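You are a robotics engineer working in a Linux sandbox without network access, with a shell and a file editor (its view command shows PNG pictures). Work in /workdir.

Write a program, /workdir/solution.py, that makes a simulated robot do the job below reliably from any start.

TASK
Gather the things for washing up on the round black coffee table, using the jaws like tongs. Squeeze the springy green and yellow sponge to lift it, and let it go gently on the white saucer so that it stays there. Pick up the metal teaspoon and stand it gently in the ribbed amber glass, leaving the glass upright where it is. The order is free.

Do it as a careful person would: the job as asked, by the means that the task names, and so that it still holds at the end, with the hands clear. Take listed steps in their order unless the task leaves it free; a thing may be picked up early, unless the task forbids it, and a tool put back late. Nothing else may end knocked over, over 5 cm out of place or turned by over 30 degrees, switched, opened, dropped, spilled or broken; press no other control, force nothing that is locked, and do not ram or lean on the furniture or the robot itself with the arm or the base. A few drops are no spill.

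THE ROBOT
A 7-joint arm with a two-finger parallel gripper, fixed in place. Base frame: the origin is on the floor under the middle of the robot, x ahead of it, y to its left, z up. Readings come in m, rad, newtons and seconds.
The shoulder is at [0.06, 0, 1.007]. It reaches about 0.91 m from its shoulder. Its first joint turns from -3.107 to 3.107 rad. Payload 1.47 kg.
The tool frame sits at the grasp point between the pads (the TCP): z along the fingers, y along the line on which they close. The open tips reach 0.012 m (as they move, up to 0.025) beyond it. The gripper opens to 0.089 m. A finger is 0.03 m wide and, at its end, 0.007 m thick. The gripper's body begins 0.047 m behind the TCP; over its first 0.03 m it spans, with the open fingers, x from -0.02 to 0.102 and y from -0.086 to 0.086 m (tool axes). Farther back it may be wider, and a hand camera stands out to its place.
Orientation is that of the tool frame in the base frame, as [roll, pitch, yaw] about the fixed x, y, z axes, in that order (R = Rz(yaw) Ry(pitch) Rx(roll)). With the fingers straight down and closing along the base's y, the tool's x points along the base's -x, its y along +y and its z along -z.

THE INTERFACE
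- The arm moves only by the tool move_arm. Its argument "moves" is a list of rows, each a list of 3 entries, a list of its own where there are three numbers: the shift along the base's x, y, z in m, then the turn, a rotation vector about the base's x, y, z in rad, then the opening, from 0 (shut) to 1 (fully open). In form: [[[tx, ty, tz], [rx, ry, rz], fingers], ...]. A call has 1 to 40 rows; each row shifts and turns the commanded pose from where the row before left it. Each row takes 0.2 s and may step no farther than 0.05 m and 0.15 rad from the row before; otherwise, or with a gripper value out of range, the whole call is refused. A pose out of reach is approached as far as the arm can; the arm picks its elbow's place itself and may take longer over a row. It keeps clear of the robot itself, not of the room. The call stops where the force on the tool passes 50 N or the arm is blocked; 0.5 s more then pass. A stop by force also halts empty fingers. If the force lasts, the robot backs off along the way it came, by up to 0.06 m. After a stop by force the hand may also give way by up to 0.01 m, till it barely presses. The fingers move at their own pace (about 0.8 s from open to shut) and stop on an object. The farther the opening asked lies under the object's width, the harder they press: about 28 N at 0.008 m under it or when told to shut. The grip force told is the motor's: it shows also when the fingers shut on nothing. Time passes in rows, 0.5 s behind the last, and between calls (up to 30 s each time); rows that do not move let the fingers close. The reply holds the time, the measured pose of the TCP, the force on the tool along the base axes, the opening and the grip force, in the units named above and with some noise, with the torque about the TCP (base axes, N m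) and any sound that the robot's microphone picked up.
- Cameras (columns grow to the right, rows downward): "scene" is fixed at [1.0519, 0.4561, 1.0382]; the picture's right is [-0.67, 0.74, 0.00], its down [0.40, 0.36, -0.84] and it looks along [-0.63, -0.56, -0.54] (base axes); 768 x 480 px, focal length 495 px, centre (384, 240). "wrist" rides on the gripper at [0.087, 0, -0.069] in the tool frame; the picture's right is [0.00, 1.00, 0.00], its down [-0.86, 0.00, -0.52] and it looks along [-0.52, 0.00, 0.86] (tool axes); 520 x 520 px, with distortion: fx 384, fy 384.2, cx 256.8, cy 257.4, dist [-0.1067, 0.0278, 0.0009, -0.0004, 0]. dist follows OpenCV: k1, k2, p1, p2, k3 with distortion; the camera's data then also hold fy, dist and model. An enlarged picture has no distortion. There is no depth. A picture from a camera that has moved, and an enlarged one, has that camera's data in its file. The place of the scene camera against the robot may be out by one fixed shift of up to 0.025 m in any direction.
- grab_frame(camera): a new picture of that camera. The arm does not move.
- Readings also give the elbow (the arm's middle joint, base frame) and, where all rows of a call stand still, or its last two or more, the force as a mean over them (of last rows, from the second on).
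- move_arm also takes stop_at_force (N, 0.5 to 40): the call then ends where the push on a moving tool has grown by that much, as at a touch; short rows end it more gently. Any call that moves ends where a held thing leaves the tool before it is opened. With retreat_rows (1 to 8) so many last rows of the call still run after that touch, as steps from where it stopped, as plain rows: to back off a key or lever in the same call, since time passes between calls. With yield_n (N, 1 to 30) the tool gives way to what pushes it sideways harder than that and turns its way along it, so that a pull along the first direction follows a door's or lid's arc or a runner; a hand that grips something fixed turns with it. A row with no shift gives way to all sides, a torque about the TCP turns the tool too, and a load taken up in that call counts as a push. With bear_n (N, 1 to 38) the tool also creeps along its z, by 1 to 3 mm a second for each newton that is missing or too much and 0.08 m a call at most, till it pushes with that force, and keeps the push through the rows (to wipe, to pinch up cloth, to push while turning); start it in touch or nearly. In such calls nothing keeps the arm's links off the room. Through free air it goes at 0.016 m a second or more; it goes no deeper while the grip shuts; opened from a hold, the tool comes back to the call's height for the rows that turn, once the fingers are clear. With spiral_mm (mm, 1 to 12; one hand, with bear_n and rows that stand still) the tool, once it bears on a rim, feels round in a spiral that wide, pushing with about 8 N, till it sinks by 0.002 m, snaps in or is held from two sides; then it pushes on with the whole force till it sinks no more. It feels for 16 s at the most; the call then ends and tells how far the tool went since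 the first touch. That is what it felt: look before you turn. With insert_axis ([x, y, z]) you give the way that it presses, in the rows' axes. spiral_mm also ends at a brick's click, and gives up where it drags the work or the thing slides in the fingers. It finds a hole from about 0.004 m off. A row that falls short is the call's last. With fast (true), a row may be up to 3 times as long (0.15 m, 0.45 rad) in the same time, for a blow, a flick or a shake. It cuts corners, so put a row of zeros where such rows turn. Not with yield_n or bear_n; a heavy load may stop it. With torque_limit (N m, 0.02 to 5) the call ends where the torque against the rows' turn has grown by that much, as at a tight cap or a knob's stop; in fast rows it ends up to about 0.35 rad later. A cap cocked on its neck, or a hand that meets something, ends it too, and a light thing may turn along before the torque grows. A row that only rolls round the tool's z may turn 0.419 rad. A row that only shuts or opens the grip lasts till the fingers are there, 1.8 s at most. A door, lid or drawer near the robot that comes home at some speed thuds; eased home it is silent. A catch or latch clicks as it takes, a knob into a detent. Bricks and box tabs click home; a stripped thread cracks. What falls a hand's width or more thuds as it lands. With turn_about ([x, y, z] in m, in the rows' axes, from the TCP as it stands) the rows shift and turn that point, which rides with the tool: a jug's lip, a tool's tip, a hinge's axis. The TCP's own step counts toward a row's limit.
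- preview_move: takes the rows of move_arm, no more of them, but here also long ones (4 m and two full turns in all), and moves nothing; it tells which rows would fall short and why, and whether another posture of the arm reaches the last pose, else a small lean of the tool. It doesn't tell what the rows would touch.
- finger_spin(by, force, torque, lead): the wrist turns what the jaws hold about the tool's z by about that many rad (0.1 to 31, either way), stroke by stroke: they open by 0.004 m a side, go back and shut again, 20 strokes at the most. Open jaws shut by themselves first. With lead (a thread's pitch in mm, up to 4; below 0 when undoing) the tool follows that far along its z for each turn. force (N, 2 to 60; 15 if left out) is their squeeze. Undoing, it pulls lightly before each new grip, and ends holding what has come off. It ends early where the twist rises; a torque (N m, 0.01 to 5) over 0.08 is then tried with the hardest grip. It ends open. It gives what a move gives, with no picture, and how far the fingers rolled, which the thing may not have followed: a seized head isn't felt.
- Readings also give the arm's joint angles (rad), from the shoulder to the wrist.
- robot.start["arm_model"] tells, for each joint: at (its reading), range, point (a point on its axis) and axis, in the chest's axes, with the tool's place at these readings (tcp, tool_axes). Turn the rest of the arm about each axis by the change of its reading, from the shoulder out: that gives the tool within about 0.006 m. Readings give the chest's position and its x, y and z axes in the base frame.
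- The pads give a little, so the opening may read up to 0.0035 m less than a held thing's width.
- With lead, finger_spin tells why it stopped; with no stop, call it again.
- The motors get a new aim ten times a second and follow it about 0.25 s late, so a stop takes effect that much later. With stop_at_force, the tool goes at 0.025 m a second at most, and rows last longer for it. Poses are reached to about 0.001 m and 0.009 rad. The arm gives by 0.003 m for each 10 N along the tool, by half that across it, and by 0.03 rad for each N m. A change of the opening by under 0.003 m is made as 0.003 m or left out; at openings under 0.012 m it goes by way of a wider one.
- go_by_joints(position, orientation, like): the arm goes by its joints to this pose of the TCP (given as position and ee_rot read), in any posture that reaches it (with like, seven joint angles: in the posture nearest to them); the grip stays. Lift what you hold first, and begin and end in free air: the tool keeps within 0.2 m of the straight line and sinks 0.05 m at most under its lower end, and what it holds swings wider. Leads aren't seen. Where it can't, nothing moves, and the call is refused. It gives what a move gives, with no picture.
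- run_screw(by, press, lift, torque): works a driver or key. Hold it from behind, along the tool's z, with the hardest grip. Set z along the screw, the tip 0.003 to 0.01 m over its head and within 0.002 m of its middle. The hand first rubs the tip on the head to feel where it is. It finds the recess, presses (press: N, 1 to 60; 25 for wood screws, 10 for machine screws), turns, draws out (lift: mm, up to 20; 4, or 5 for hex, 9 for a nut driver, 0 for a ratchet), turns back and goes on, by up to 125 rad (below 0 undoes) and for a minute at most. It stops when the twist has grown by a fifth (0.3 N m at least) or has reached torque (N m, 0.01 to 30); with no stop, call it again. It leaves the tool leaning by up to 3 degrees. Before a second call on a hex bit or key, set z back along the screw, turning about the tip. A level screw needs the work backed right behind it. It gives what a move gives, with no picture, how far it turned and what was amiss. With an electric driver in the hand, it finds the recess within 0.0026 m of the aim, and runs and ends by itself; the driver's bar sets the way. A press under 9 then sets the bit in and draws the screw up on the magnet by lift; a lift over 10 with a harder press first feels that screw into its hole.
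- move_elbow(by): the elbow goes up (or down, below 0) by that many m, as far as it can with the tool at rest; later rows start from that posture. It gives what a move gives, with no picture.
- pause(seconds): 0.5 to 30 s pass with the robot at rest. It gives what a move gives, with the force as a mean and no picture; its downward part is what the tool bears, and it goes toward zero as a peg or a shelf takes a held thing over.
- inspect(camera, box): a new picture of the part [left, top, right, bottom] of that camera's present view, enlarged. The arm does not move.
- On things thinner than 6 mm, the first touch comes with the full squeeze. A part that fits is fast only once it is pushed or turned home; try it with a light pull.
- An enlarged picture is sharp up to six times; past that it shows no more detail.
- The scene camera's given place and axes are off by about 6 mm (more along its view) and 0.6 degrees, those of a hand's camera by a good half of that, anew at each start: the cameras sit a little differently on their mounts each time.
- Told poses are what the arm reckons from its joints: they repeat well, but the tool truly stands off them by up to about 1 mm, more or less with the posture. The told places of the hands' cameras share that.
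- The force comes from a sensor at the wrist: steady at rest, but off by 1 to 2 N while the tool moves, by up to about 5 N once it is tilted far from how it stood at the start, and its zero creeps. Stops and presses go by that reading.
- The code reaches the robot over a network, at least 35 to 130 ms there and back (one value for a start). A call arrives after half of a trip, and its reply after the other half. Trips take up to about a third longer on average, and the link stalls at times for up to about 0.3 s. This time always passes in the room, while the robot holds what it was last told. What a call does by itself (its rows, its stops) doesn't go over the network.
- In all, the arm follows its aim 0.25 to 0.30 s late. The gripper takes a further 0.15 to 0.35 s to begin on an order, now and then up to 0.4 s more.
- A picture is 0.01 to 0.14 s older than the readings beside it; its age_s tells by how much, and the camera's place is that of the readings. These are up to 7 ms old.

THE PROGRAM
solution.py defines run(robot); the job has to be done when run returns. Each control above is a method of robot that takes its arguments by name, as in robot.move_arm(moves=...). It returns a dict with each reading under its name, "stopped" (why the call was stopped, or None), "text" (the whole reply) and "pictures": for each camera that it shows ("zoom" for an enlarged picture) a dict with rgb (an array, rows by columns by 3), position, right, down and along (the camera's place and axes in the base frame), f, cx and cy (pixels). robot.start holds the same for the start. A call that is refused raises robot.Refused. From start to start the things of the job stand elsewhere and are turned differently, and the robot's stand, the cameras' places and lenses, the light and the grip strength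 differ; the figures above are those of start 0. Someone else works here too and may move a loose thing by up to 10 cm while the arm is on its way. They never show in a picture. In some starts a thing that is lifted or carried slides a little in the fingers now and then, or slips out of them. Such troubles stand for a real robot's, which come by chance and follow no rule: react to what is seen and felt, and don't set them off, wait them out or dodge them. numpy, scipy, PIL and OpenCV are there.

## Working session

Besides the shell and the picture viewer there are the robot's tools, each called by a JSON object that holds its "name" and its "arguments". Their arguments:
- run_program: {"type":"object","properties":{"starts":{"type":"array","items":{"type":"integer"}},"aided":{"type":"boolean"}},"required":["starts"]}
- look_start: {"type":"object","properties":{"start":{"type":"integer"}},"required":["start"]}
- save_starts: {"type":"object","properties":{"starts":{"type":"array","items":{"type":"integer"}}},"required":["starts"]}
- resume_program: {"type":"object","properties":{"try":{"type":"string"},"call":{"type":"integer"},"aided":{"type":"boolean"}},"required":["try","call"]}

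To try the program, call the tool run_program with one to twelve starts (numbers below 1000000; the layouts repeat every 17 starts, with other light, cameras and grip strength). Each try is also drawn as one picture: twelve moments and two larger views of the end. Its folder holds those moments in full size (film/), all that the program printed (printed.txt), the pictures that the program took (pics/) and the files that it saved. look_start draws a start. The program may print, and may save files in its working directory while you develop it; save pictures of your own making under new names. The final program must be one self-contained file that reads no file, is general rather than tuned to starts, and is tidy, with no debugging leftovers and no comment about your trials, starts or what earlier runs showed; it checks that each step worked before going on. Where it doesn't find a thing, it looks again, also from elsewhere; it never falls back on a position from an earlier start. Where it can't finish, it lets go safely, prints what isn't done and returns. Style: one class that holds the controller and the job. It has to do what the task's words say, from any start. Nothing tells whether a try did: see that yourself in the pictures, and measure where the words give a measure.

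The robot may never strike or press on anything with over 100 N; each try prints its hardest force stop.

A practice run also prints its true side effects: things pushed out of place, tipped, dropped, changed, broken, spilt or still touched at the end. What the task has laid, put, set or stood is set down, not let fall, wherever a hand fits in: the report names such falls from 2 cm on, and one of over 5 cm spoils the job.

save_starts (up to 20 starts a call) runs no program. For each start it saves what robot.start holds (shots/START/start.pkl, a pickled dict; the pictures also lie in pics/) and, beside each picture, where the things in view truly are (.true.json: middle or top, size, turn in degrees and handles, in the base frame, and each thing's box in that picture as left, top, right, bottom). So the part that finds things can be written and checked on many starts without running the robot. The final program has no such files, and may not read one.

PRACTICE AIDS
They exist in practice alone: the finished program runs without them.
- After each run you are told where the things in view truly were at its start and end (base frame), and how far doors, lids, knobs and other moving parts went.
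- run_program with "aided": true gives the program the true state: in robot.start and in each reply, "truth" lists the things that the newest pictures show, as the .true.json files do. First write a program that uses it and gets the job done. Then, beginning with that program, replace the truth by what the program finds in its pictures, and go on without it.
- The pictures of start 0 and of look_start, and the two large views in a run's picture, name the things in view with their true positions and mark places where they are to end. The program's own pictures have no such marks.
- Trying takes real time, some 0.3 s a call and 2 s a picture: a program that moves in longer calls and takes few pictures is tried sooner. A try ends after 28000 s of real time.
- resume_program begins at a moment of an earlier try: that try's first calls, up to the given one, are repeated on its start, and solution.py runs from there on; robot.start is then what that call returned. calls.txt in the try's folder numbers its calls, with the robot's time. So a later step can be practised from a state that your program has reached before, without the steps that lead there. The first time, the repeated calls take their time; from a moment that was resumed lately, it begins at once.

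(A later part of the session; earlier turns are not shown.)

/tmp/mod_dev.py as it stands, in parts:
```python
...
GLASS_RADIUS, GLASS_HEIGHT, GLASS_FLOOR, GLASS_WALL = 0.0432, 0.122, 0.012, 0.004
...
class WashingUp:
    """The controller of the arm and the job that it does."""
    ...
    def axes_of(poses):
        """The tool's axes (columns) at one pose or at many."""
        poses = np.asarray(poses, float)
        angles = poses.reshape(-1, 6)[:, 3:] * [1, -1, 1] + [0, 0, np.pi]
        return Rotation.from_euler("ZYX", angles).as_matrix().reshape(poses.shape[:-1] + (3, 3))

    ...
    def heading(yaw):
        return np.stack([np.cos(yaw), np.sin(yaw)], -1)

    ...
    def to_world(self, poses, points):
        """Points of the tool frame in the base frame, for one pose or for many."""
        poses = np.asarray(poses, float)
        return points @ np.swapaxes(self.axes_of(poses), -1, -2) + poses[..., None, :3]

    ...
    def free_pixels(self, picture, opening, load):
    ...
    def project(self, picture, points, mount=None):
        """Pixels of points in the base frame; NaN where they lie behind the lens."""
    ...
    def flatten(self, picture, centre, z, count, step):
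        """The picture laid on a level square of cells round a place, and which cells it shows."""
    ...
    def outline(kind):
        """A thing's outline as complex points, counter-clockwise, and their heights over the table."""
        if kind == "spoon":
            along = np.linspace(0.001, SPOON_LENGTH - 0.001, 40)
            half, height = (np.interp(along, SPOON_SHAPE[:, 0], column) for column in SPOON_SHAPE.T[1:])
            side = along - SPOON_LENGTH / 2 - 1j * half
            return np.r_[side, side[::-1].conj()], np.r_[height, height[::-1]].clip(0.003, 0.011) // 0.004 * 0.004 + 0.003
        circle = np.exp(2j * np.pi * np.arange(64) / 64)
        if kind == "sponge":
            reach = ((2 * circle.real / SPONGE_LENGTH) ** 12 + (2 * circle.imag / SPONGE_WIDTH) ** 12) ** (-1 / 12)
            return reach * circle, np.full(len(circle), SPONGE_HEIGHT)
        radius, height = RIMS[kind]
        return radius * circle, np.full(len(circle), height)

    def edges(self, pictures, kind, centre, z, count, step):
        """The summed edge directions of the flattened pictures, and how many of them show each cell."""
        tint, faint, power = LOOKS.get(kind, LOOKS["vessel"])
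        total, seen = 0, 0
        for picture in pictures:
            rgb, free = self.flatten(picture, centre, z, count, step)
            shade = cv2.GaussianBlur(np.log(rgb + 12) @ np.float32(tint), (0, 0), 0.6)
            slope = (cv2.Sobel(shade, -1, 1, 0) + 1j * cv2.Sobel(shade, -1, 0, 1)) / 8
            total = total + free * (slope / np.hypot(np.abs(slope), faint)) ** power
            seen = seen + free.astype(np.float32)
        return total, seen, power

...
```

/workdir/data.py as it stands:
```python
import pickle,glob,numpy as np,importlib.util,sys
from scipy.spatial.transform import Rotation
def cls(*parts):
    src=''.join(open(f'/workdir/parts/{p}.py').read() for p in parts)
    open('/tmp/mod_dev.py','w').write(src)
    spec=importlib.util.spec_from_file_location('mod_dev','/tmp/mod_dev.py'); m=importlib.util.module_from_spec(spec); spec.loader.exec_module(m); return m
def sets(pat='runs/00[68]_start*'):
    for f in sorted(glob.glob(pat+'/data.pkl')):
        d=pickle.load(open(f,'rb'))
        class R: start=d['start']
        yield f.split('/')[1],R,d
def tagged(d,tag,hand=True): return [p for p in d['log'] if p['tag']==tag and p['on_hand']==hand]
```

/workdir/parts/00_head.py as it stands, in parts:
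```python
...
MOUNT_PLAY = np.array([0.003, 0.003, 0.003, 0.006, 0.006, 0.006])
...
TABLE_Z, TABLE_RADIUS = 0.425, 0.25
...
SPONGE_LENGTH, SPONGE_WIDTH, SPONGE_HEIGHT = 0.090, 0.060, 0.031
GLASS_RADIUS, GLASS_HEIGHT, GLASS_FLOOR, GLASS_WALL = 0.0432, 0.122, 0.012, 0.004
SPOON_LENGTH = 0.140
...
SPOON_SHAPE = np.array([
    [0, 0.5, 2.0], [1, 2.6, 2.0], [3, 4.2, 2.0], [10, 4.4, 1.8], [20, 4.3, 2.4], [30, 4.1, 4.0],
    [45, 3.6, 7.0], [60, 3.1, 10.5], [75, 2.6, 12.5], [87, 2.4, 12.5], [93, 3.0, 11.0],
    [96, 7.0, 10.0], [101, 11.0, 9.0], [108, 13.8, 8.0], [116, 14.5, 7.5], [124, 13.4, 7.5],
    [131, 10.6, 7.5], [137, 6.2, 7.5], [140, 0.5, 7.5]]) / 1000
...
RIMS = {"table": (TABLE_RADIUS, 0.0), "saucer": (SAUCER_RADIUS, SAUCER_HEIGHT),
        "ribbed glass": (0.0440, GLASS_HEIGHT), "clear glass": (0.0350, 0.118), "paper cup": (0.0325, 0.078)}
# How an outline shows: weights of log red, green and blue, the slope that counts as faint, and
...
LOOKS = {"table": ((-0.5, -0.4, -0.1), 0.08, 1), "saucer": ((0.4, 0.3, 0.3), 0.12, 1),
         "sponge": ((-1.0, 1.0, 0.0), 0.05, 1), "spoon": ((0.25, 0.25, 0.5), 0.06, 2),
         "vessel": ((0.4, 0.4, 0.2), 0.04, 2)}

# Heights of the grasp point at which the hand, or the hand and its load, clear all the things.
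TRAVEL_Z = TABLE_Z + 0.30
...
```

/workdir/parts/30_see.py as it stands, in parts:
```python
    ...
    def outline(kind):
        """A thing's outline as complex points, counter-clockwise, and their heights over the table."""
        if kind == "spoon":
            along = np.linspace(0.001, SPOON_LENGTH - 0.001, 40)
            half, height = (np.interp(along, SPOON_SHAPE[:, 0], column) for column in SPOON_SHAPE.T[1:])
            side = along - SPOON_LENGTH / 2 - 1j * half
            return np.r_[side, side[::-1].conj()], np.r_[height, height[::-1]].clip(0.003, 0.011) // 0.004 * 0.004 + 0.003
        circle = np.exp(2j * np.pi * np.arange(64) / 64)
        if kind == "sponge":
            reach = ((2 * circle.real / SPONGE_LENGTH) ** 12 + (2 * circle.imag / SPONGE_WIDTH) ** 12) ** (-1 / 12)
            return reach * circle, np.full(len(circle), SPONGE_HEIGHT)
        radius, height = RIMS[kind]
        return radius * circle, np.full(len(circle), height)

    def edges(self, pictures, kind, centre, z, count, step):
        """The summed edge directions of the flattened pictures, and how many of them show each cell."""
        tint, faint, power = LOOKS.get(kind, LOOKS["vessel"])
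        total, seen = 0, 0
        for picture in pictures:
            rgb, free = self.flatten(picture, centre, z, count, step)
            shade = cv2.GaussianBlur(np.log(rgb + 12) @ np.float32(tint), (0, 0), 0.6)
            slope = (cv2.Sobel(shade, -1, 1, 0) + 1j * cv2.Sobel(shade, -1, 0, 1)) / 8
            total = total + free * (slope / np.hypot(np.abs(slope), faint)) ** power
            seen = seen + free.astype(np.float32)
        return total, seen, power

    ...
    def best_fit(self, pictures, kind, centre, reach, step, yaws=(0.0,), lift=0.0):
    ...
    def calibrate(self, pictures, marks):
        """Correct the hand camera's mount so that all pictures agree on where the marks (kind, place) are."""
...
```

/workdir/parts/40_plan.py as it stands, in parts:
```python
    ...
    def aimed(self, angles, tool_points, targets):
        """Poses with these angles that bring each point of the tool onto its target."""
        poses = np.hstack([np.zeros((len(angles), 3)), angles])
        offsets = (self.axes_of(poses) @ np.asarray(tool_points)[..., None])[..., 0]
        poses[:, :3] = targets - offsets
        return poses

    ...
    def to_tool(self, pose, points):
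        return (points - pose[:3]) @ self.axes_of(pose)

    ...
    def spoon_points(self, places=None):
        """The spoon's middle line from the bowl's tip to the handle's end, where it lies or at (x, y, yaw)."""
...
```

View /tmp/a.png

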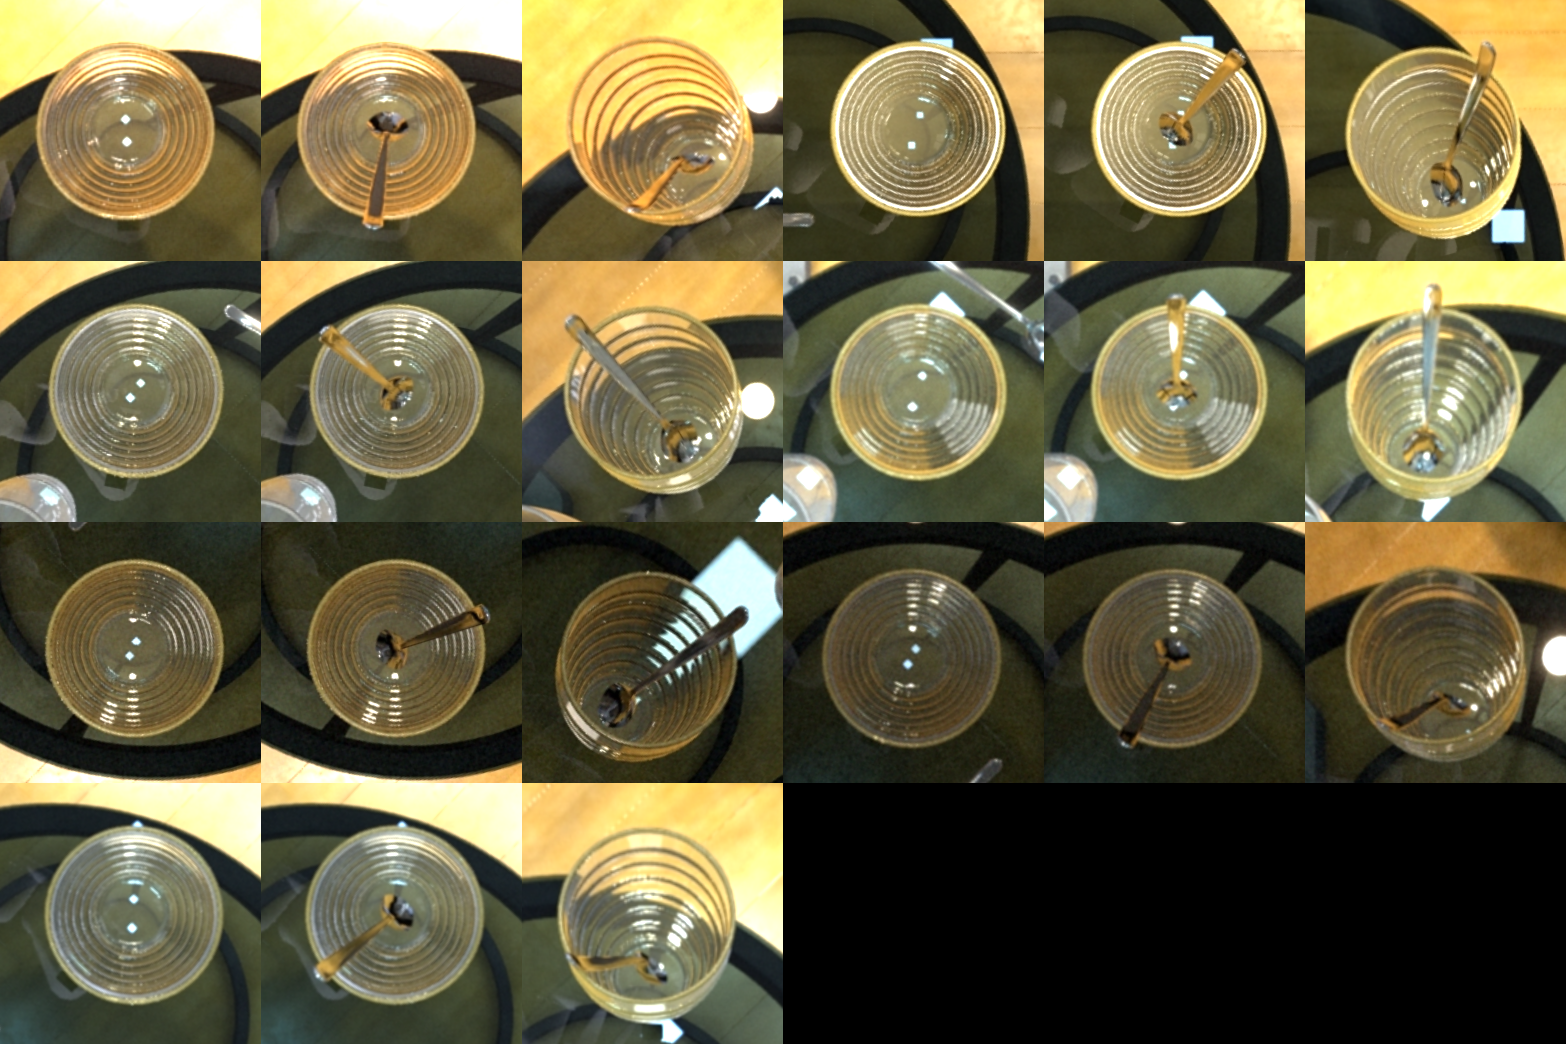

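```bash
cd /workdir && python3 - <<'E'
s=open('parts/30_see.py').read()
s=s.replace('''        circle = np.exp(2j''','''        if kind == "standing handle":
            side = np.linspace(0.016 - 0.0022j, 0.049 - 0.0046j, 20)
            return np.r_[side, side[::-1].conj()], np.full(2 * len(side), GLASS_HEIGHT)
        circle = np.exp(2j''')
open('parts/30_see.py','w').write(s)
E
cat > /tmp/a.py <<'E'
import sys,time,json,warnings; sys.path.insert(0,'/workdir'); warnings.simplefilter('ignore')
from data import *; from show import tile
np.set_printoptions(suppress=True,precision=1,linewidth=200)
m=cls('00_head','10_arm','20_camera','30_see')
ims=[]
for n,R,d in sets():
    w=m.WashingUp(R)
    for p in d['log']: p['free']=w.free_pixels(p,p['opening'],None)
    S=tagged(d,'survey')[:6]; T=tagged(d,'survey')[5]['truth']
    sa=w.best_fit(S,'saucer',d['table'],0.22,0.003); sp=w.best_fit(S,'sponge',d['table'],0.24,0.003,np.radians(np.arange(0,180,3)))
    w.calibrate(S,[('saucer',sa),('sponge',sp)])
    o=[]
    for tag,k in (('top amber','used amber glass'),('top smoked','used smoked glass'),('end amber','used amber glass')):
      for p in tagged(d,tag)[:1]:
        c=np.array(p['truth'][k]['centre'][:2])
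        g=w.best_fit([p],'ribbed glass',c,0.02,0.0007)
        e=w.best_fit([p],'standing handle',g['xy'],0.004,0.0005,np.radians(np.arange(0,360,2)))
        o.append(f"{tag} {1000*(g['xy']-c)} {g['fit']:.2f} handle {e['fit']:.2f} |")
    for p in tagged(d,'over spoon')[-1:]:
        c=np.array(p['truth']['used amber glass']['centre'][:2]); g=w.best_fit([p],'ribbed glass',c,0.03,0.001); o.append(f"over {1000*(g['xy']-c)} {g['fit']:.2f} {g['shown']:.2f}")
    print(n,*o)
E
python3 /tmp/a.py 2>&1 | tail -80
```

```text
006_start0 top amber [0.2 0.3] 0.91 handle 0.01 | top smoked [-0.1  0.4] 0.91 handle -0.03 | end amber [0.3 0.1] 0.92 handle 0.70 | over [ 1.1 -3.5] 0.64 0.67
006_start1 top amber [-0.9  1.4] 0.90 handle -0.01 | top smoked [-2.8  1.4] 0.89 handle -0.03 | over [ 7.3 13.1] 0.50 0.39
008_start10 top amber [0.7 0.1] 0.95 handle -0.06 | top smoked [ 0.1 -0.4] 0.99 handle -0.01 | end amber [0.7 0.2] 0.94 handle 0.39 | over [-15.4  19.9] 0.57 0.48
008_start11 top amber [2.5 1.4] 0.71 handle 0.06 | top smoked [1.4 1.4] 0.94 handle -0.14 | over [26.  28.6] 0.49 0.34
008_start14 top amber [ 0.5 -0. ] 0.89 handle 0.03 | top smoked [0.8 0.3] 0.92 handle 0.00 | over [23.2 13.2] 0.39 0.20
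008_start15 top amber [0.8 0.3] 0.95 handle -0.03 | top smoked [-0.3  0.3] 0.94 handle -0.06 | end amber [0.7 0.4] 0.89 handle 0.37 | over [18.  16.7] 0.57 0.50
008_start18 top amber [-0.4  1.5] 0.96 handle 0.08 | top smoked [-0.7  0.8] 0.97 handle 0.02 | end amber [-0.5  1.1] 0.93 handle 0.34 | over [ 0.8 -1.6] 0.60 0.80
008_start3 top amber [-1.4  0.4] 0.94 handle 0.05 | top smoked [-1.3 -0.1] 0.90 handle -0.03 | end amber [-1.4  0.4] 0.91 handle 0.73 | over [-2.2  0.6] 0.63 0.66
008_start6 top amber [-0.4  3.3] 0.84 handle 0.24 | top smoked [-1.4  2.7] 0.81 handle 0.03 | end amber [-0.6  2.9] 0.82 handle 0.66 | over [0.6 2.5] 0.62 0.70
008_start7 top amber [-0.6  1. ] 0.85 handle -0.01 | top smoked [-1.1  1.6] 0.91 handle -0.04 | end amber [-0.7  1. ] 0.86 handle 0.53 | over [-0.1  0.9] 0.69 0.69
```

```bash
cd /workdir && python3 - <<'E'
s=open('parts/30_see.py').read()
s=s.replace('''            shade = cv2.GaussianBlur(np.log(rgb + 12) @ np.float32(tint), (0, 0), 0.6)
            slope = (cv2.Sobel(shade, -1, 1, 0) + 1j * cv2.Sobel(shade, -1, 0, 1)) / 8
            total = total + free * (slope / np.hypot(np.abs(slope), faint)) ** power
''','''            shades = cv2.GaussianBlur(np.log(rgb + 12), (0, 0), 0.6)
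            slopes = (cv2.Sobel(shades, -1, 1, 0) + 1j * cv2.Sobel(shades, -1, 0, 1)) @ np.float32(tints).T / 8
            strength = np.sqrt((np.abs(slopes) ** 2).sum(2) + faint ** 2)
            total = total + free * (slopes ** power).sum(2) / strength ** power
''').replace('tint, faint, power = LOOKS','tints, faint, power = LOOKS')
s+='''
    def as_taken_at(self, picture, pose):
        """A hand picture as if the hand, and with it what it holds, had stood at another pose."""
        turn = self.axes_of(pose) @ self.axes_of(picture["pose"]).T
        return dict(picture, position=pose[:3] + turn @ (picture["position"] - picture["pose"][:3]),
                    **{axis: turn @ picture[axis] for axis in ("right", "down", "along")})

    def held_spoon(self, picture, grasp):
        """The spoon's middle line in the tool frame, after any slide or pivot between the pads."""
        spoon, pad = self.things["spoon"], np.array([0, 0, 0.015])
        angles = grasp[3:] + np.radians(np.arange(-30, 31, 2))[:, None] * [0, 1, 0]
        poses = self.aimed(angles, pad, self.to_world(grasp, pad[None]))
        yaws = spoon["yaw"] + np.radians(np.arange(-6, 7, 1.5))
        fits = [self.best_fit([self.as_taken_at(picture, pose)], "spoon", spoon["xy"], 0.02, 0.0007, yaws)
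                for pose in poses]
        best = int(np.argmax([seen["fit"] for seen in fits]))
        self.dbg = fits, best
        return self.to_tool(poses[best], self.spoon_points(np.r_[fits[best]["xy"], fits[best]["yaw"]]))
'''
open('parts/30_see.py','w').write(s)
s=open('parts/00_head.py').read()
i=s.index('LOOKS = ');j=s.index('# Heights of the grasp')
s=s[:i]+'''LOOKS = {"table": ([(-0.5, -0.4, -0.1)], 0.08, 1), "saucer": ([(0.4, 0.3, 0.3)], 0.12, 1),
         "sponge": ([(-1.0, 1.0, 0.0)], 0.05, 1), "spoon": ([(0.25, 0.25, 0.5), (0.5, 0.0, -0.5)], 0.06, 2),
         "vessel": ([(0.4, 0.4, 0.2), (0.5, 0.0, -0.5)], 0.04, 2)}

'''+s[j:]
open('parts/00_head.py','w').write(s)
E
python3 /tmp/a.py
cat > /tmp/b.py <<'E'
import sys,time,json,warnings; sys.path.insert(0,'/workdir'); warnings.simplefilter('ignore')
from data import *; from show import tile
np.set_printoptions(suppress=True,precision=1,linewidth=200)
m=cls('00_head','10_arm','20_camera','30_see','40_plan')
ims=[]
for n,R,d in sets():
    w=m.WashingUp(R)
    for p in d['log']: p['free']=w.free_pixels(p,p['opening'],None)
    S=tagged(d,'survey')[:6]; T=tagged(d,'survey')[5]['truth']
    sa=w.best_fit(S,'saucer',d['table'],0.22,0.003); sp=w.best_fit(S,'sponge',d['table'],0.24,0.003,np.radians(np.arange(0,180,3)))
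    w.calibrate(S,[('saucer',sa),('sponge',sp)])
    near=tagged(d,'near spoon')[-1]; ts=near['truth']['teaspoon']
    w.things['spoon']=dict(xy=np.array(ts['centre'][:2]),yaw=np.radians(ts['yaw']))
    grasp=near['pose']-[0,0,0.04,0,0,0]
    nominal=w.to_tool(grasp,w.spoon_points())
    for tag in ('lifted spoon','over spoon'):
        for p in tagged(d,tag)[-1:]:
            t=time.time(); L=w.held_spoon(p,grasp); fits,b=w.dbg
            c=w.to_tool(p['pose'],np.array(p['truth']['teaspoon']['centre']))-w.to_tool(grasp,np.array(ts['centre']))
            print(n,tag,'pivot',2*b-30,f"fit {fits[b]['fit']:.2f} sh {fits[b]['shown']:.2f}",'tip shift',1000*(L[0]-nominal[0]),'mid',1000*(L[7]-nominal[7]),'true mid',1000*c,' '.join(f"{100*q['fit']:.0f}" for q in fits[::2]),round(time.time()-t,1))
E
python3 /tmp/b.py
```

```text
006_start0 top amber [-0.   0.3] 0.91 handle -0.02 | top smoked [-0.   0.4] 0.92 handle -0.07 | end amber [0.2 0.2] 0.92 handle 0.70 | over [ 1.  -3.4] 0.63 0.67
006_start1 top amber [-0.9  1.4] 0.91 handle -0.01 | top smoked [-2.8  1.4] 0.89 handle -0.03 | over [28.6  0.1] 0.53 0.36
008_start10 top amber [0.6 0.1] 0.97 handle -0.08 | top smoked [ 0.1 -0.4] 0.99 handle -0.02 | end amber [0.8 0.3] 0.94 handle 0.51 | over [-0.5 -0.6] 0.61 0.69
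008_start11 top amber [2.2 1.3] 0.76 handle -0.01 | top smoked [1.4 1.4] 0.94 handle -0.14 | over [26.2 28.4] 0.49 0.34
008_start14 top amber [0.7 0.3] 0.90 handle 0.01 | top smoked [0.8 0.3] 0.92 handle -0.02 | over [23.1 13.1] 0.40 0.20
008_start15 top amber [0.9 0.3] 0.95 handle -0.06 | top smoked [-0.3  0.3] 0.94 handle -0.07 | end amber [0.7 0.3] 0.89 handle 0.61 | over [14.9 17.8] 0.58 0.52
008_start18 top amber [-0.4  1.5] 0.96 handle 0.07 | top smoked [-0.7  0.8] 0.97 handle -0.05 | end amber [-0.5  1.1] 0.93 handle 0.49 | over [ 0.6 -2.4] 0.62 0.80
008_start3 top amber [-1.3  0.5] 0.94 handle 0.00 | top smoked [-1.4  0. ] 0.90 handle -0.04 | end amber [-1.4  0.5] 0.90 handle 0.72 | over [-1.3  0.5] 0.62 0.67
008_start6 top amber [-0.7  3.5] 0.84 handle 0.21 | top smoked [-1.5  2.7] 0.81 handle -0.01 | end amber [-0.7  3.4] 0.81 handle 0.65 | over [0.5 2.6] 0.63 0.70
008_start7 top amber [-0.6  0.7] 0.87 handle -0.05 | top smoked [-1.   1.6] 0.91 handle -0.06 | end amber [-0.6  0.7] 0.86 handle 0.61 | over [-0.2  0.9] 0.69 0.70
006_start0 lifted spoon pivot -2 fit 0.68 sh 0.77 tip shift [ 2.4  0.3 -2.5] mid [ 0.6  0.3 -0.8] true mid [ 1.  -0.2  1.6] 43 42 43 48 49 56 60 68 63 62 54 53 51 48 47 42 1.2
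006_start0 over spoon pivot 0 fit 0.66 sh 0.76 tip shift [2.7 0.2 2.7] mid [2.7 0.2 2.7] true mid [0.8 0.1 1.4] 48 51 50 52 52 52 59 64 58 54 48 50 55 49 48 52 1.2
006_start1 lifted spoon pivot -30 fit 0.68 sh 0.34 tip shift [ -6.8  -0.9 -46.6] mid [ 17.6  -1.6 -18.8] true mid [11.5  3.9 22.2] 68 58 37 46 41 41 38 36 41 43 40 41 39 42 50 52 1.2
006_start1 over spoon pivot -22 fit 0.72 sh 0.36 tip shift [-13.3   7.1 -20.4] mid [3.3 4.9 1.6] true mid [133.4 149.   71.2] 53 55 72 69 50 42 49 45 43 38 33 30 26 28 26 24 1.2
008_start10 lifted spoon pivot 0 fit 0.68 sh 0.77 tip shift [-0.4 -0.4 -0.4] mid [-0.4 -2.3 -0.4] true mid [-0.1 -0.1 -0.3] 46 46 47 50 51 51 56 67 67 63 65 58 54 55 57 53 1.3
008_start10 over spoon pivot 2 fit 0.67 sh 0.79 tip shift [-1.  -2.1  3.9] mid [ 0.8 -2.1  2.3] true mid [-0.1 -1.  -0.3] 39 40 39 39 43 46 50 54 67 63 60 55 53 54 53 49 1.3
008_start11 lifted spoon pivot -6 fit 0.68 sh 0.55 tip shift [ 5.5 -0.7 -8.6] mid [ 0.3 -2.5 -3.4] true mid [ 1.1 -1.2  0.5] 51 53 51 57 57 66 68 62 57 56 55 51 51 48 47 43 1.2
008_start11 over spoon pivot 28 fit 0.55 sh 0.59 tip shift [-42.4   1.4  23. ] mid [-12.3  -4.2   7.4] true mid [-15.2  -0.7 -17.2] 32 34 30 30 30 32 34 39 42 45 54 53 53 52 53 49 1.2
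008_start14 lifted spoon pivot 0 fit 0.79 sh 0.61 tip shift [0.  1.5 0. ] mid [0.  1.5 0. ] true mid [-1.4  0.8 -0.7] 46 47 47 48 50 55 63 76 70 66 57 53 53 49 49 46 1.3
008_start14 over spoon pivot -22 fit 0.60 sh 0.57 tip shift [ 14.1  -5.7 -33.6] mid [ -2.   -2.1 -12.3] true mid [  4.6   0.1 -25.4] 57 54 60 53 51 44 44 43 45 44 40 42 44 43 47 52 1.2
008_start15 lifted spoon pivot 0 fit 0.80 sh 0.61 tip shift [-0.9  0.1 -0.9] mid [-0.9  0.1 -0.9] true mid [0.4 0.2 0.1] 51 51 51 52 52 55 64 76 79 74 65 64 60 60 59 58 1.2
008_start15 over spoon pivot 4 fit 0.67 sh 0.60 tip shift [-2.8  0.2  7.3] mid [1.  0.2 4.1] true mid [ 0.5 -0.2  0.5] 42 40 40 39 40 41 44 54 67 64 57 56 51 51 53 49 1.2
008_start18 lifted spoon pivot 0 fit 0.72 sh 0.59 tip shift [-0.6  0.3 -0.7] mid [-0.6  0.3 -0.7] true mid [ 0.9  0.9 -0.1] 45 45 46 47 50 51 57 72 70 61 59 64 58 56 52 47 1.2
008_start18 over spoon pivot 4 fit 0.75 sh 0.62 tip shift [-4.1  0.3  6.2] mid [-0.1  0.3  3.5] true mid [-0.   0.3  0.3] 42 46 47 45 45 46 50 65 73 66 62 57 59 54 46 48 1.3
008_start3 lifted spoon pivot -4 fit 0.69 sh 0.64 tip shift [ 1.9  0.9 -7.5] mid [-1.7  0.9 -4.1] true mid [-1.2  1.5  0.1] 40 39 40 44 44 48 59 68 66 56 53 49 48 47 42 39 1.3
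008_start3 over spoon pivot -2 fit 0.69 sh 0.61 tip shift [ 2.6  0.5 -2.3] mid [ 0.8  0.5 -0.6] true mid [-0.7  0.7  0.3] 37 37 35 37 43 47 55 69 63 59 60 55 54 52 37 36 1.3
008_start6 lifted spoon pivot -2 fit 0.58 sh 0.55 tip shift [-1.   1.5 -5.7] mid [-2.8 -0.3 -4. ] true mid [-1.1  0.  -0.3] 48 50 51 53 53 51 53 58 56 52 48 49 46 46 46 45 1.2
008_start6 over spoon pivot 2 fit 0.66 sh 0.56 tip shift [-3.7  2.   1.1] mid [-1.8  0.1 -0.4] true mid [-2.2  1.6 -1.5] 40 42 42 41 45 45 43 63 66 60 57 55 56 54 53 52 1.2
008_start7 lifted spoon pivot 0 fit 0.73 sh 0.68 tip shift [ 0.3 -1.   0.3] mid [ 0.3 -1.   0.3] true mid [-0.4 -0.9 -1. ] 46 46 46 46 49 55 64 73 69 59 58 52 50 50 48 50 1.2
008_start7 over spoon pivot 0 fit 0.65 sh 0.69 tip shift [ 0.9 -0.9  0.9] mid [ 0.9 -0.9  0.9] true mid [-0.7 -0.4 -1.3] 38 37 41 42 46 45 58 62 58 51 49 50 49 47 48 43 1.2
```

```bash
cd /workdir && cat > parts/30_see.py <<'E'

    # ---------------------------------------------------------------- outlines

    @staticmethod
    def outline(kind):
        """A thing's outline as complex points, counter-clockwise, and their heights over the table."""
        if kind == "spoon":
            along = np.linspace(0.001, SPOON_LENGTH - 0.001, 40)
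            half, height = (np.interp(along, SPOON_SHAPE[:, 0], column) for column in SPOON_SHAPE.T[1:])
            side = along - SPOON_LENGTH / 2 - 1j * half
            layer = np.array([0.003, 0.007, 0.011])[np.digitize(height, [0.005, 0.009])]
            return np.r_[side, side[::-1].conj()], np.r_[layer, layer[::-1]]
        if kind == "standing handle":
            side = np.linspace(0.016 - 0.0022j, 0.049 - 0.0046j, 20)
            return np.r_[side, side[::-1].conj()], np.full(2 * len(side), GLASS_HEIGHT)
        circle = np.exp(2j * np.pi * np.arange(64) / 64)
        if kind == "sponge":
            inverse = (2 * circle.real / SPONGE_LENGTH) ** 12 + (2 * circle.imag / SPONGE_WIDTH) ** 12
            return circle / inverse ** (1 / 12), np.full(len(circle), SPONGE_HEIGHT)
        radius, height = RIMS[kind]
        return radius * circle, np.full(len(circle), height)

    def edges(self, pictures, kind, centre, z, count, step):
        """The summed edge directions of the flattened pictures, and how many of them show each cell."""
        tints, faint, power = LOOKS.get(kind, LOOKS["vessel"])
        total, seen = 0, 0
        for picture in pictures:
            rgb, free = self.flatten(picture, centre, z, count, step)
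            shades = cv2.GaussianBlur(np.log(rgb + 12), (0, 0), 0.6)
            slopes = (cv2.Sobel(shades, -1, 1, 0) + 1j * cv2.Sobel(shades, -1, 0, 1)) @ np.float32(tints).T / 8
            strength = np.sqrt((np.abs(slopes) ** 2).sum(2) + faint ** 2)
            total = total + free * (slopes ** power).sum(2) / strength ** power
            seen = seen + free.astype(np.float32)
        return total, seen, power

    def fit_map(self, pictures, kind, centre, reach, step, yaws=(0.0,), lift=0.0):
        """For each turn and each cell round a place: the outline's fit (up to 1) and its share in view."""
        points, heights = self.outline(kind)
        inward = np.exp(1j * np.angle(1j * (np.roll(points, -1) - np.roll(points, 1))))
        margin, cells = int(np.abs(points).max() / step) + 2, round(reach / step)
        layers = {height: self.edges(pictures, kind, centre, TABLE_Z + lift + height, cells + margin, step)
                  for height in set(heights)}
        fits, shown = np.zeros((2, len(yaws), 2 * cells + 1, 2 * cells + 1), np.float32)
        for fit, share, turn in zip(fits, shown, np.exp(1j * np.asarray(yaws))):
            for point, normal, height in zip(points * turn / step, inward * turn, heights):
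                total, seen, power = layers[height]
                row, column = margin + round(point.imag), margin + round(point.real)
                window = np.s_[row:row + 2 * cells + 1, column:column + 2 * cells + 1]
                fit += (total[window] * np.complex64(normal.conjugate() ** power)).real
                share += seen[window]
        whole = len(points) * len(pictures)
        return fits / np.maximum(shown, 0.35 * whole), shown / whole

    def best_fit(self, pictures, kind, centre, reach, step, yaws=(0.0,), lift=0.0, taken=()):
        """Where within reach of a place, and away from the places taken, the outline fits best."""
        fits, shown = self.fit_map(pictures, kind, centre, reach, step, yaws, lift)
        ticks = (np.arange(fits.shape[1]) - fits.shape[1] // 2) * step
        places = centre + np.dstack(np.meshgrid(ticks, ticks))
        fits[:, np.linalg.norm(places - centre, axis=2) > reach] = -1
        for xy in taken:
            fits[:, np.linalg.norm(places - xy, axis=2) < 0.055] = -1
        best = turn, row, column = np.unravel_index(np.argmax(fits), fits.shape)
        peak = np.s_[max(row - 2, 0):row + 3, max(column - 2, 0):column + 3]
        weights = np.maximum(fits[turn][peak] - 0.8 * fits[best], 0) + 1e-9
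        return dict(kind=kind, xy=np.average(places[peak], (0, 1), weights), yaw=yaws[turn], lift=lift,
                    fit=float(fits[best]), shown=float(shown[best]))

    def calibrate(self, pictures, marks):
        """Correct the hand camera's mount so that the pictures agree on where the marks are."""
        sightings = []
        for number, mark in enumerate(marks):
            z = TABLE_Z + self.outline(mark["kind"])[1][0]
            for picture in pictures:
                seen = self.best_fit([picture], mark["kind"], mark["xy"], 0.015, 0.001, [mark["yaw"]])
                if seen["shown"] > 0.8 and seen["fit"] > 0.5:
                    sightings.append((picture, number, z, self.project(picture, np.r_[seen["xy"], z])))
        guess = np.ravel([mark["xy"] for mark in marks])

        def misses(unknowns):
            mount, places = unknowns[:6], unknowns[6:].reshape(-1, 2)
            return np.concatenate([mount / MOUNT_PLAY, (places.ravel() - guess) / 0.02] + [
                (self.project(picture, np.r_[places[number], z], mount) - pixel) / 0.4
                for picture, number, z, pixel in sightings])

        self.mount = optimize.least_squares(misses, np.r_[self.mount, guess], loss="soft_l1", x_scale=0.003).x[:6]

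    # ---------------------------------------------------------------- finding things

    def search(self, pictures, kind, taken=()):
        """Search the whole table for one kind of thing; None if nothing fits well enough."""
        yaws = np.radians(np.arange(0, {"sponge": 180, "spoon": 360}.get(kind, 1), 3))
        step = 0.003 if kind in ("sponge", "saucer") else 0.0015
        rough = self.best_fit(pictures, kind, self.table, TABLE_RADIUS - 0.02, step, yaws, taken=taken)
        self.dbg[kind + str(len(taken))] = rough["fit"]
        if rough["fit"] < LEAST_FIT[kind]:
            return None
        yaws = rough["yaw"] + np.radians(np.arange(-3, 3.1, 0.5) if len(yaws) > 1 else [0])
        lifts = np.arange(0, 0.021, 0.005) if kind == "sponge" else [0.0]
        return max((self.best_fit(pictures, kind, rough["xy"], 0.008, 0.001, yaws, lift) for lift in lifts),
                   key=lambda seen: seen["fit"])

    def yellowness(self, pictures, glass):
        """How yellow a glass's foot is, where the dark table lies behind it."""
        flat = [self.flatten(picture, glass["xy"], TABLE_Z + GLASS_FLOOR, 18, 0.001) for picture in pictures]
        colours = np.log(np.concatenate([rgb[free > 0] for rgb, free in flat]) + 4)
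        return np.median(colours @ [-0.6, 1.3, -0.7])

    def find_things(self, pictures, loose):
        """The saucer, the vessels and the loose things named, as far as the pictures show them."""
        found = {kind: self.search(pictures, kind) for kind in ("saucer", *loose)}
        vessels = []
        for kind in ("ribbed glass", "ribbed glass", "clear glass", "paper cup"):
            vessel = self.search(pictures, kind, [other["xy"] for other in vessels])
            vessels += [vessel] if vessel else []
        ribbed = [vessel for vessel in vessels if vessel["kind"] == "ribbed glass"]
        found.update({vessel["kind"]: vessel for vessel in vessels[len(ribbed):]})
        tints = [self.yellowness(pictures, glass) for glass in ribbed]
        self.dbg["tint"] = np.ptp(tints)
        if len(ribbed) == 2 and np.ptp(tints) > 0.025:
            found["amber glass"] = ribbed.pop(int(np.argmax(tints)))
        found.update(zip(("smoked glass", "other glass"), ribbed))
        return {name: self.with_bulk(thing) for name, thing in found.items() if thing}

    def with_bulk(self, thing):
        """Add the upright cylinders that a thing fills: radius, top and places along its length."""
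        points, heights = self.outline(thing["kind"])
        radius, spread = BULK.get(thing["kind"], (np.abs(points).max() + 0.0015, (0.0,)))
        return dict(thing, radius=radius, spread=spread, top=TABLE_Z + thing["lift"] + heights.max())

    def as_taken_at(self, picture, pose):
        """A hand picture as if the hand, and with it what it holds, had stood at another pose."""
        turn = self.axes_of(pose) @ self.axes_of(picture["pose"]).T
        return dict(picture, position=pose[:3] + turn @ (picture["position"] - picture["pose"][:3]),
                    **{axis: turn @ picture[axis] for axis in ("right", "down", "along")})
E
python3 - <<'E'
s=open('/workdir/parts/00_head.py').read()
s=s.replace('''
# Heights of the grasp''','''LEAST_FIT = {"table": 0.55, "saucer": 0.6, "sponge": 0.55, "spoon": 0.48,
             "ribbed glass": 0.42, "clear glass": 0.38, "paper cup": 0.38}
BULK = {"sponge": (0.036, (-0.02, 0.0, 0.02)), "spoon": (0.015, (-0.06, -0.03, 0.0, 0.03, 0.055))}

# Heights of the grasp''',1).replace('2)}\n\nLEAST','2)}\nLEAST')
open('/workdir/parts/00_head.py','w').write(s)
E
cat > /tmp/b.py <<'E'
import sys,time,json,warnings; sys.path.insert(0,'/workdir'); warnings.simplefilter('ignore')
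from data import *; from show import tile
np.set_printoptions(suppress=True,precision=0,linewidth=200)
m=cls('00_head','10_arm','20_camera','30_see','40_plan')
N={'spoon':'teaspoon','saucer':'saucer','sponge':'sponge'}
for n,R,d in sets():
    w=m.WashingUp(R); w.dbg={}
    for p in d['log']: p['free']=w.free_pixels(p,p['opening'],None)
    S=tagged(d,'survey')[:6]; T=tagged(d,'survey')[5]['truth']; w.table=d['table']
    w.calibrate(S,[w.search(S,'saucer'),w.search(S,'sponge')])
    for P in (S,S[::2],S[1::2]):
        t=time.time(); w.dbg={}; F=w.find_things(P,('sponge','spoon'))
        E={k:1000*np.linalg.norm(v['xy']-T[N.get(k,'used '+k)]['centre'][:2]) for k,v in F.items()}
        yaws=np.radians(np.arange(0,360,3)); sp=F['spoon']
        false=w.best_fit(P,'spoon',w.table,0.23,0.0015,yaws,taken=[sp['xy']+s*w.heading(sp['yaw']) for s in(-.06,0,.06)])
        fv=[w.best_fit(P,k,w.table,0.23,0.0015,taken=[v['xy'] for q,v in F.items() if 'glass' in q or 'cup' in q])['fit'] for k in ('ribbed glass','clear glass','paper cup')]
        print(n[4:],len(P),len(F),' '.join(f'{k[:3]} {v:.2f}' for k,v in w.dbg.items()),'| err',' '.join(f'{v:.0f}' for v in E.values()),'lift',F['sponge']['lift'],f"false spoon {false['fit']:.2f} vessel {max(fv):.2f}")
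E
python3 /tmp/b.py
```

```text
start0 6 7 sau 0.92 spo 0.91 spo 0.73 rib 0.71 rib 0.63 cle 0.67 pap 0.71 tin 0.08 | err 1 3 1 1 2 1 1 lift 0.0 false spoon 0.40 vessel 0.22
start0 3 7 sau 0.89 spo 0.92 spo 0.73 rib 0.74 rib 0.64 cle 0.60 pap 0.70 tin 0.09 | err 1 2 1 1 1 1 1 lift 0.0 false spoon 0.44 vessel 0.27
start0 3 7 sau 0.96 spo 0.91 spo 0.73 rib 0.67 rib 0.65 cle 0.75 pap 0.72 tin 0.07 | err 1 3 2 1 2 1 2 lift 0.0 false spoon 0.44 vessel 0.24
start1 6 7 sau 0.94 spo 0.89 spo 0.61 rib 0.70 rib 0.70 cle 0.70 pap 0.64 tin 0.07 | err 2 1 2 3 3 1 3 lift 0.005 false spoon 0.38 vessel 0.23
start1 3 7 sau 0.92 spo 0.88 spo 0.63 rib 0.76 rib 0.72 cle 0.72 pap 0.66 tin 0.06 | err 3 1 2 3 1 1 3 lift 0.0 false spoon 0.42 vessel 0.24
start1 3 7 sau 0.96 spo 0.89 spo 0.63 rib 0.70 rib 0.66 cle 0.69 pap 0.64 tin 0.07 | err 2 1 2 3 3 1 2 lift 0.005 false spoon 0.42 vessel 0.24
start10 6 7 sau 0.97 spo 0.90 spo 0.80 rib 0.75 rib 0.69 cle 0.81 pap 0.82 tin 0.08 | err 2 3 0 2 1 3 3 lift 0.0 false spoon 0.40 vessel 0.22
start10 3 7 sau 0.97 spo 0.90 spo 0.81 rib 0.74 rib 0.66 cle 0.82 pap 0.83 tin 0.08 | err 2 3 0 1 1 3 2 lift 0.0 false spoon 0.40 vessel 0.29
start10 3 7 sau 0.97 spo 0.89 spo 0.79 rib 0.76 rib 0.75 cle 0.81 pap 0.83 tin 0.09 | err 2 3 1 2 1 2 3 lift 0.0 false spoon 0.43 vessel 0.39
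start11 6 7 sau 0.95 spo 0.87 spo 0.67 rib 0.67 rib 0.60 cle 0.68 pap 0.63 tin 0.09 | err 1 1 1 3 2 3 3 lift 0.0 false spoon 0.38 vessel 0.23
start11 3 7 sau 0.95 spo 0.86 spo 0.68 rib 0.67 rib 0.62 cle 0.68 pap 0.64 tin 0.11 | err 1 1 1 4 4 3 1 lift 0.0 false spoon 0.41 vessel 0.24
start11 3 7 sau 0.95 spo 0.87 spo 0.66 rib 0.66 rib 0.60 cle 0.71 pap 0.63 tin 0.08 | err 1 1 1 3 2 3 3 lift 0.0 false spoon 0.44 vessel 0.25
start14 6 7 sau 0.91 spo 0.89 spo 0.60 rib 0.68 rib 0.64 cle 0.65 pap 0.64 tin 0.06 | err 1 2 1 2 3 1 1 lift 0.0 false spoon 0.39 vessel 0.23
start14 3 7 sau 0.92 spo 0.89 spo 0.60 rib 0.71 rib 0.63 cle 0.66 pap 0.68 tin 0.07 | err 1 2 1 2 3 1 2 lift 0.0 false spoon 0.43 vessel 0.29
start14 3 7 sau 0.91 spo 0.89 spo 0.62 rib 0.67 rib 0.64 cle 0.65 pap 0.61 tin 0.06 | err 1 2 1 1 2 2 1 lift 0.0 false spoon 0.42 vessel 0.24
start15 6 7 sau 0.94 spo 0.90 spo 0.71 rib 0.71 rib 0.67 cle 0.71 pap 0.77 tin 0.08 | err 3 4 2 3 1 2 3 lift 0.0 false spoon 0.35 vessel 0.20
start15 3 7 sau 0.94 spo 0.91 spo 0.71 rib 0.73 rib 0.67 cle 0.70 pap 0.76 tin 0.08 | err 3 4 2 3 1 3 3 lift 0.0 false spoon 0.38 vessel 0.24
start15 3 7 sau 0.95 spo 0.90 spo 0.71 rib 0.70 rib 0.67 cle 0.73 pap 0.80 tin 0.08 | err 3 4 2 2 1 2 4 lift 0.0 false spoon 0.42 vessel 0.26
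start18 6 7 sau 0.90 spo 0.90 spo 0.65 rib 0.67 rib 0.61 cle 0.65 pap 0.70 tin 0.07 | err 3 2 1 1 1 2 3 lift 0.0 false spoon 0.39 vessel 0.24
start18 3 7 sau 0.88 spo 0.90 spo 0.64 rib 0.64 rib 0.63 cle 0.70 pap 0.69 tin 0.06 | err 3 2 1 1 1 1 3 lift 0.0 false spoon 0.42 vessel 0.24
start18 3 7 sau 0.92 spo 0.91 spo 0.65 rib 0.71 rib 0.61 cle 0.62 pap 0.71 tin 0.07 | err 3 2 1 1 1 1 2 lift 0.0 false spoon 0.39 vessel 0.25
start3 6 7 sau 0.95 spo 0.88 spo 0.69 rib 0.69 rib 0.64 cle 0.72 pap 0.71 tin 0.09 | err 1 1 2 1 2 1 1 lift 0.0 false spoon 0.35 vessel 0.22
start3 3 7 sau 0.94 spo 0.88 spo 0.69 rib 0.72 rib 0.62 cle 0.72 pap 0.71 tin 0.10 | err 1 1 2 1 2 1 1 lift 0.0 false spoon 0.42 vessel 0.24
start3 3 7 sau 0.97 spo 0.87 spo 0.69 rib 0.66 rib 0.66 cle 0.75 pap 0.73 tin 0.09 | err 1 1 2 1 2 1 1 lift 0.0 false spoon 0.41 vessel 0.26
start6 6 7 sau 0.96 spo 0.88 spo 0.70 rib 0.71 rib 0.68 cle 0.63 pap 0.69 tin 0.07 | err 2 2 1 2 2 1 3 lift 0.0 false spoon 0.37 vessel 0.23
start6 3 7 sau 0.97 spo 0.88 spo 0.72 rib 0.74 rib 0.65 cle 0.63 pap 0.71 tin 0.07 | err 2 2 1 1 3 2 2 lift 0.0 false spoon 0.40 vessel 0.27
start6 3 7 sau 0.94 spo 0.88 spo 0.68 rib 0.71 rib 0.68 cle 0.65 pap 0.68 tin 0.08 | err 2 2 1 2 2 1 3 lift 0.0 false spoon 0.39 vessel 0.30
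start7 6 7 sau 0.95 spo 0.89 spo 0.68 rib 0.70 rib 0.65 cle 0.69 pap 0.68 tin 0.08 | err 2 2 1 2 2 1 1 lift 0.0 false spoon 0.39 vessel 0.23
start7 3 7 sau 0.96 spo 0.88 spo 0.71 rib 0.71 rib 0.69 cle 0.72 pap 0.68 tin 0.09 | err 2 2 2 1 2 0 1 lift 0.0 false spoon 0.43 vessel 0.25
start7 3 7 sau 0.95 spo 0.89 spo 0.66 rib 0.69 rib 0.63 cle 0.66 pap 0.68 tin 0.08 | err 2 2 1 2 3 1 1 lift 0.0 false spoon 0.38 vessel 0.26
```

```bash
cd /workdir && cat > /tmp/b.py <<'E'
import sys,time,json,warnings,collections; sys.path.insert(0,'/workdir'); warnings.simplefilter('ignore')
from data import *; from show import tile
np.set_printoptions(suppress=True,precision=2,linewidth=200)
m=cls('00_head','10_arm','20_camera','30_see','40_plan')
N={'spoon':'teaspoon','saucer':'saucer','sponge':'sponge'}
rng=np.random.default_rng(0); A=collections.defaultdict(list); B=collections.defaultdict(list)
for n,R,d in sets():
    w=m.WashingUp(R); w.dbg={}
    for p in d['log']: p['free']=w.free_pixels(p,p['opening'],None)
    S=tagged(d,'survey')[:6]; T=tagged(d,'survey')[5]['truth']; w.table=d['table']
    w.calibrate(S,[w.search(S,'saucer'),w.search(S,'sponge')])
    F=w.find_things(S,('sponge','spoon'))
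    for tag in ('hover sponge','near sponge','hover spoon','near spoon'):
        for p in tagged(d,tag):
            for k,v in F.items():
                nn=N.get(k,'used '+k)
                if np.linalg.norm(np.subtract(p['truth'][nn]['centre'],T[nn]['centre']))>0.003: continue
                e=w.best_fit([p],v['kind'],v['xy'],0.006,0.001,[v['yaw']])
                if e['shown']>0.5:
                    A[v['kind']].append(e['fit'])
                    if e['fit']<0.5: print(n,tag,k,f"{e['fit']:.2f} shown {e['shown']:.2f}",1000*(e['xy']-v['xy']),np.degrees(p['pose'][4:]))
                for _ in range(3):
                    e=w.best_fit([p],v['kind'],v['xy']+rng.uniform(.02,.1)*w.heading(rng.uniform(0,7)),0.006,0.001,[v['yaw']])
                    if e['shown']>0.5: B[v['kind']].append(e['fit'])
for k in A: print(k,len(A[k]),np.percentile(A[k],[0,5,25,50]),'moved',np.percentile(B[k],[50,75,90,97,100]))
E
python3 /tmp/b.py
```

```text
006_start0 hover sponge spoon 0.50 shown 1.00 [-1.66  0.44] [ -0.   -12.01]
006_start0 near sponge spoon 0.27 shown 1.00 [-2.    2.14] [ -0.   -12.01]
006_start1 hover sponge sponge 0.49 shown 1.00 [3.59 2.18] [-8.02  0.21]
006_start1 near sponge sponge 0.48 shown 1.00 [3.91 1.01] [-7.68 -0.03]
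008_start11 hover sponge sponge 0.48 shown 1.00 [-2.33  1.97] [ -0.   -12.07]
008_start11 hover sponge paper cup 0.34 shown 1.00 [-3.74 -3.89] [ -0.   -12.07]
008_start11 near sponge sponge 0.49 shown 1.00 [-1.19  3.  ] [ -0.   -12.01]
008_start15 hover sponge spoon 0.47 shown 0.75 [-1.63  4.38] [-16.1    0.32]
008_start15 hover sponge clear glass 0.16 shown 1.00 [4. 4.] [-16.1    0.32]
008_start15 hover sponge paper cup 0.40 shown 0.66 [-1.04  4.64] [-16.1    0.32]
008_start15 hover sponge amber glass 0.17 shown 1.00 [4.41 2.71] [-16.1    0.32]
008_start15 near sponge spoon 0.08 shown 0.55 [4.   3.74] [-16.21   0.03]
008_start18 hover sponge spoon 0.49 shown 0.76 [-2.33 -1.32] [-8.02  0.03]
008_start18 hover sponge amber glass 0.46 shown 0.70 [1.44 4.1 ] [-8.02  0.03]
008_start6 hover sponge spoon 0.46 shown 1.00 [-1.44 -0.13] [-16.21   0.21]
008_start6 hover sponge amber glass 0.44 shown 1.00 [0.42 2.49] [-16.21   0.21]
008_start6 near sponge sponge 0.48 shown 1.00 [-0.8  4.1] [-15.87  -0.09]
008_start6 near sponge spoon 0.25 shown 1.00 [0.65 2.04] [-15.87  -0.09]
sponge 20 [0.48 0.48 0.57 0.66] moved [0.07 0.1  0.18 0.29 0.47]
spoon 29 [0.08 0.26 0.67 0.74] moved [0.09 0.17 0.33 0.39 0.51]
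ribbed glass 19 [0.17 0.41 0.6  0.7 ] moved [0.11 0.16 0.23 0.26 0.28]
paper cup 17 [0.34 0.39 0.56 0.7 ] moved [0.07 0.14 0.25 0.34 0.42]
saucer 12 [0.85 0.85 0.92 0.94] moved [0.05 0.08 0.12 0.15 0.17]
clear glass 5 [0.16 0.28 0.76 0.78] moved [0.08 0.16 0.23 0.24 0.24]
```

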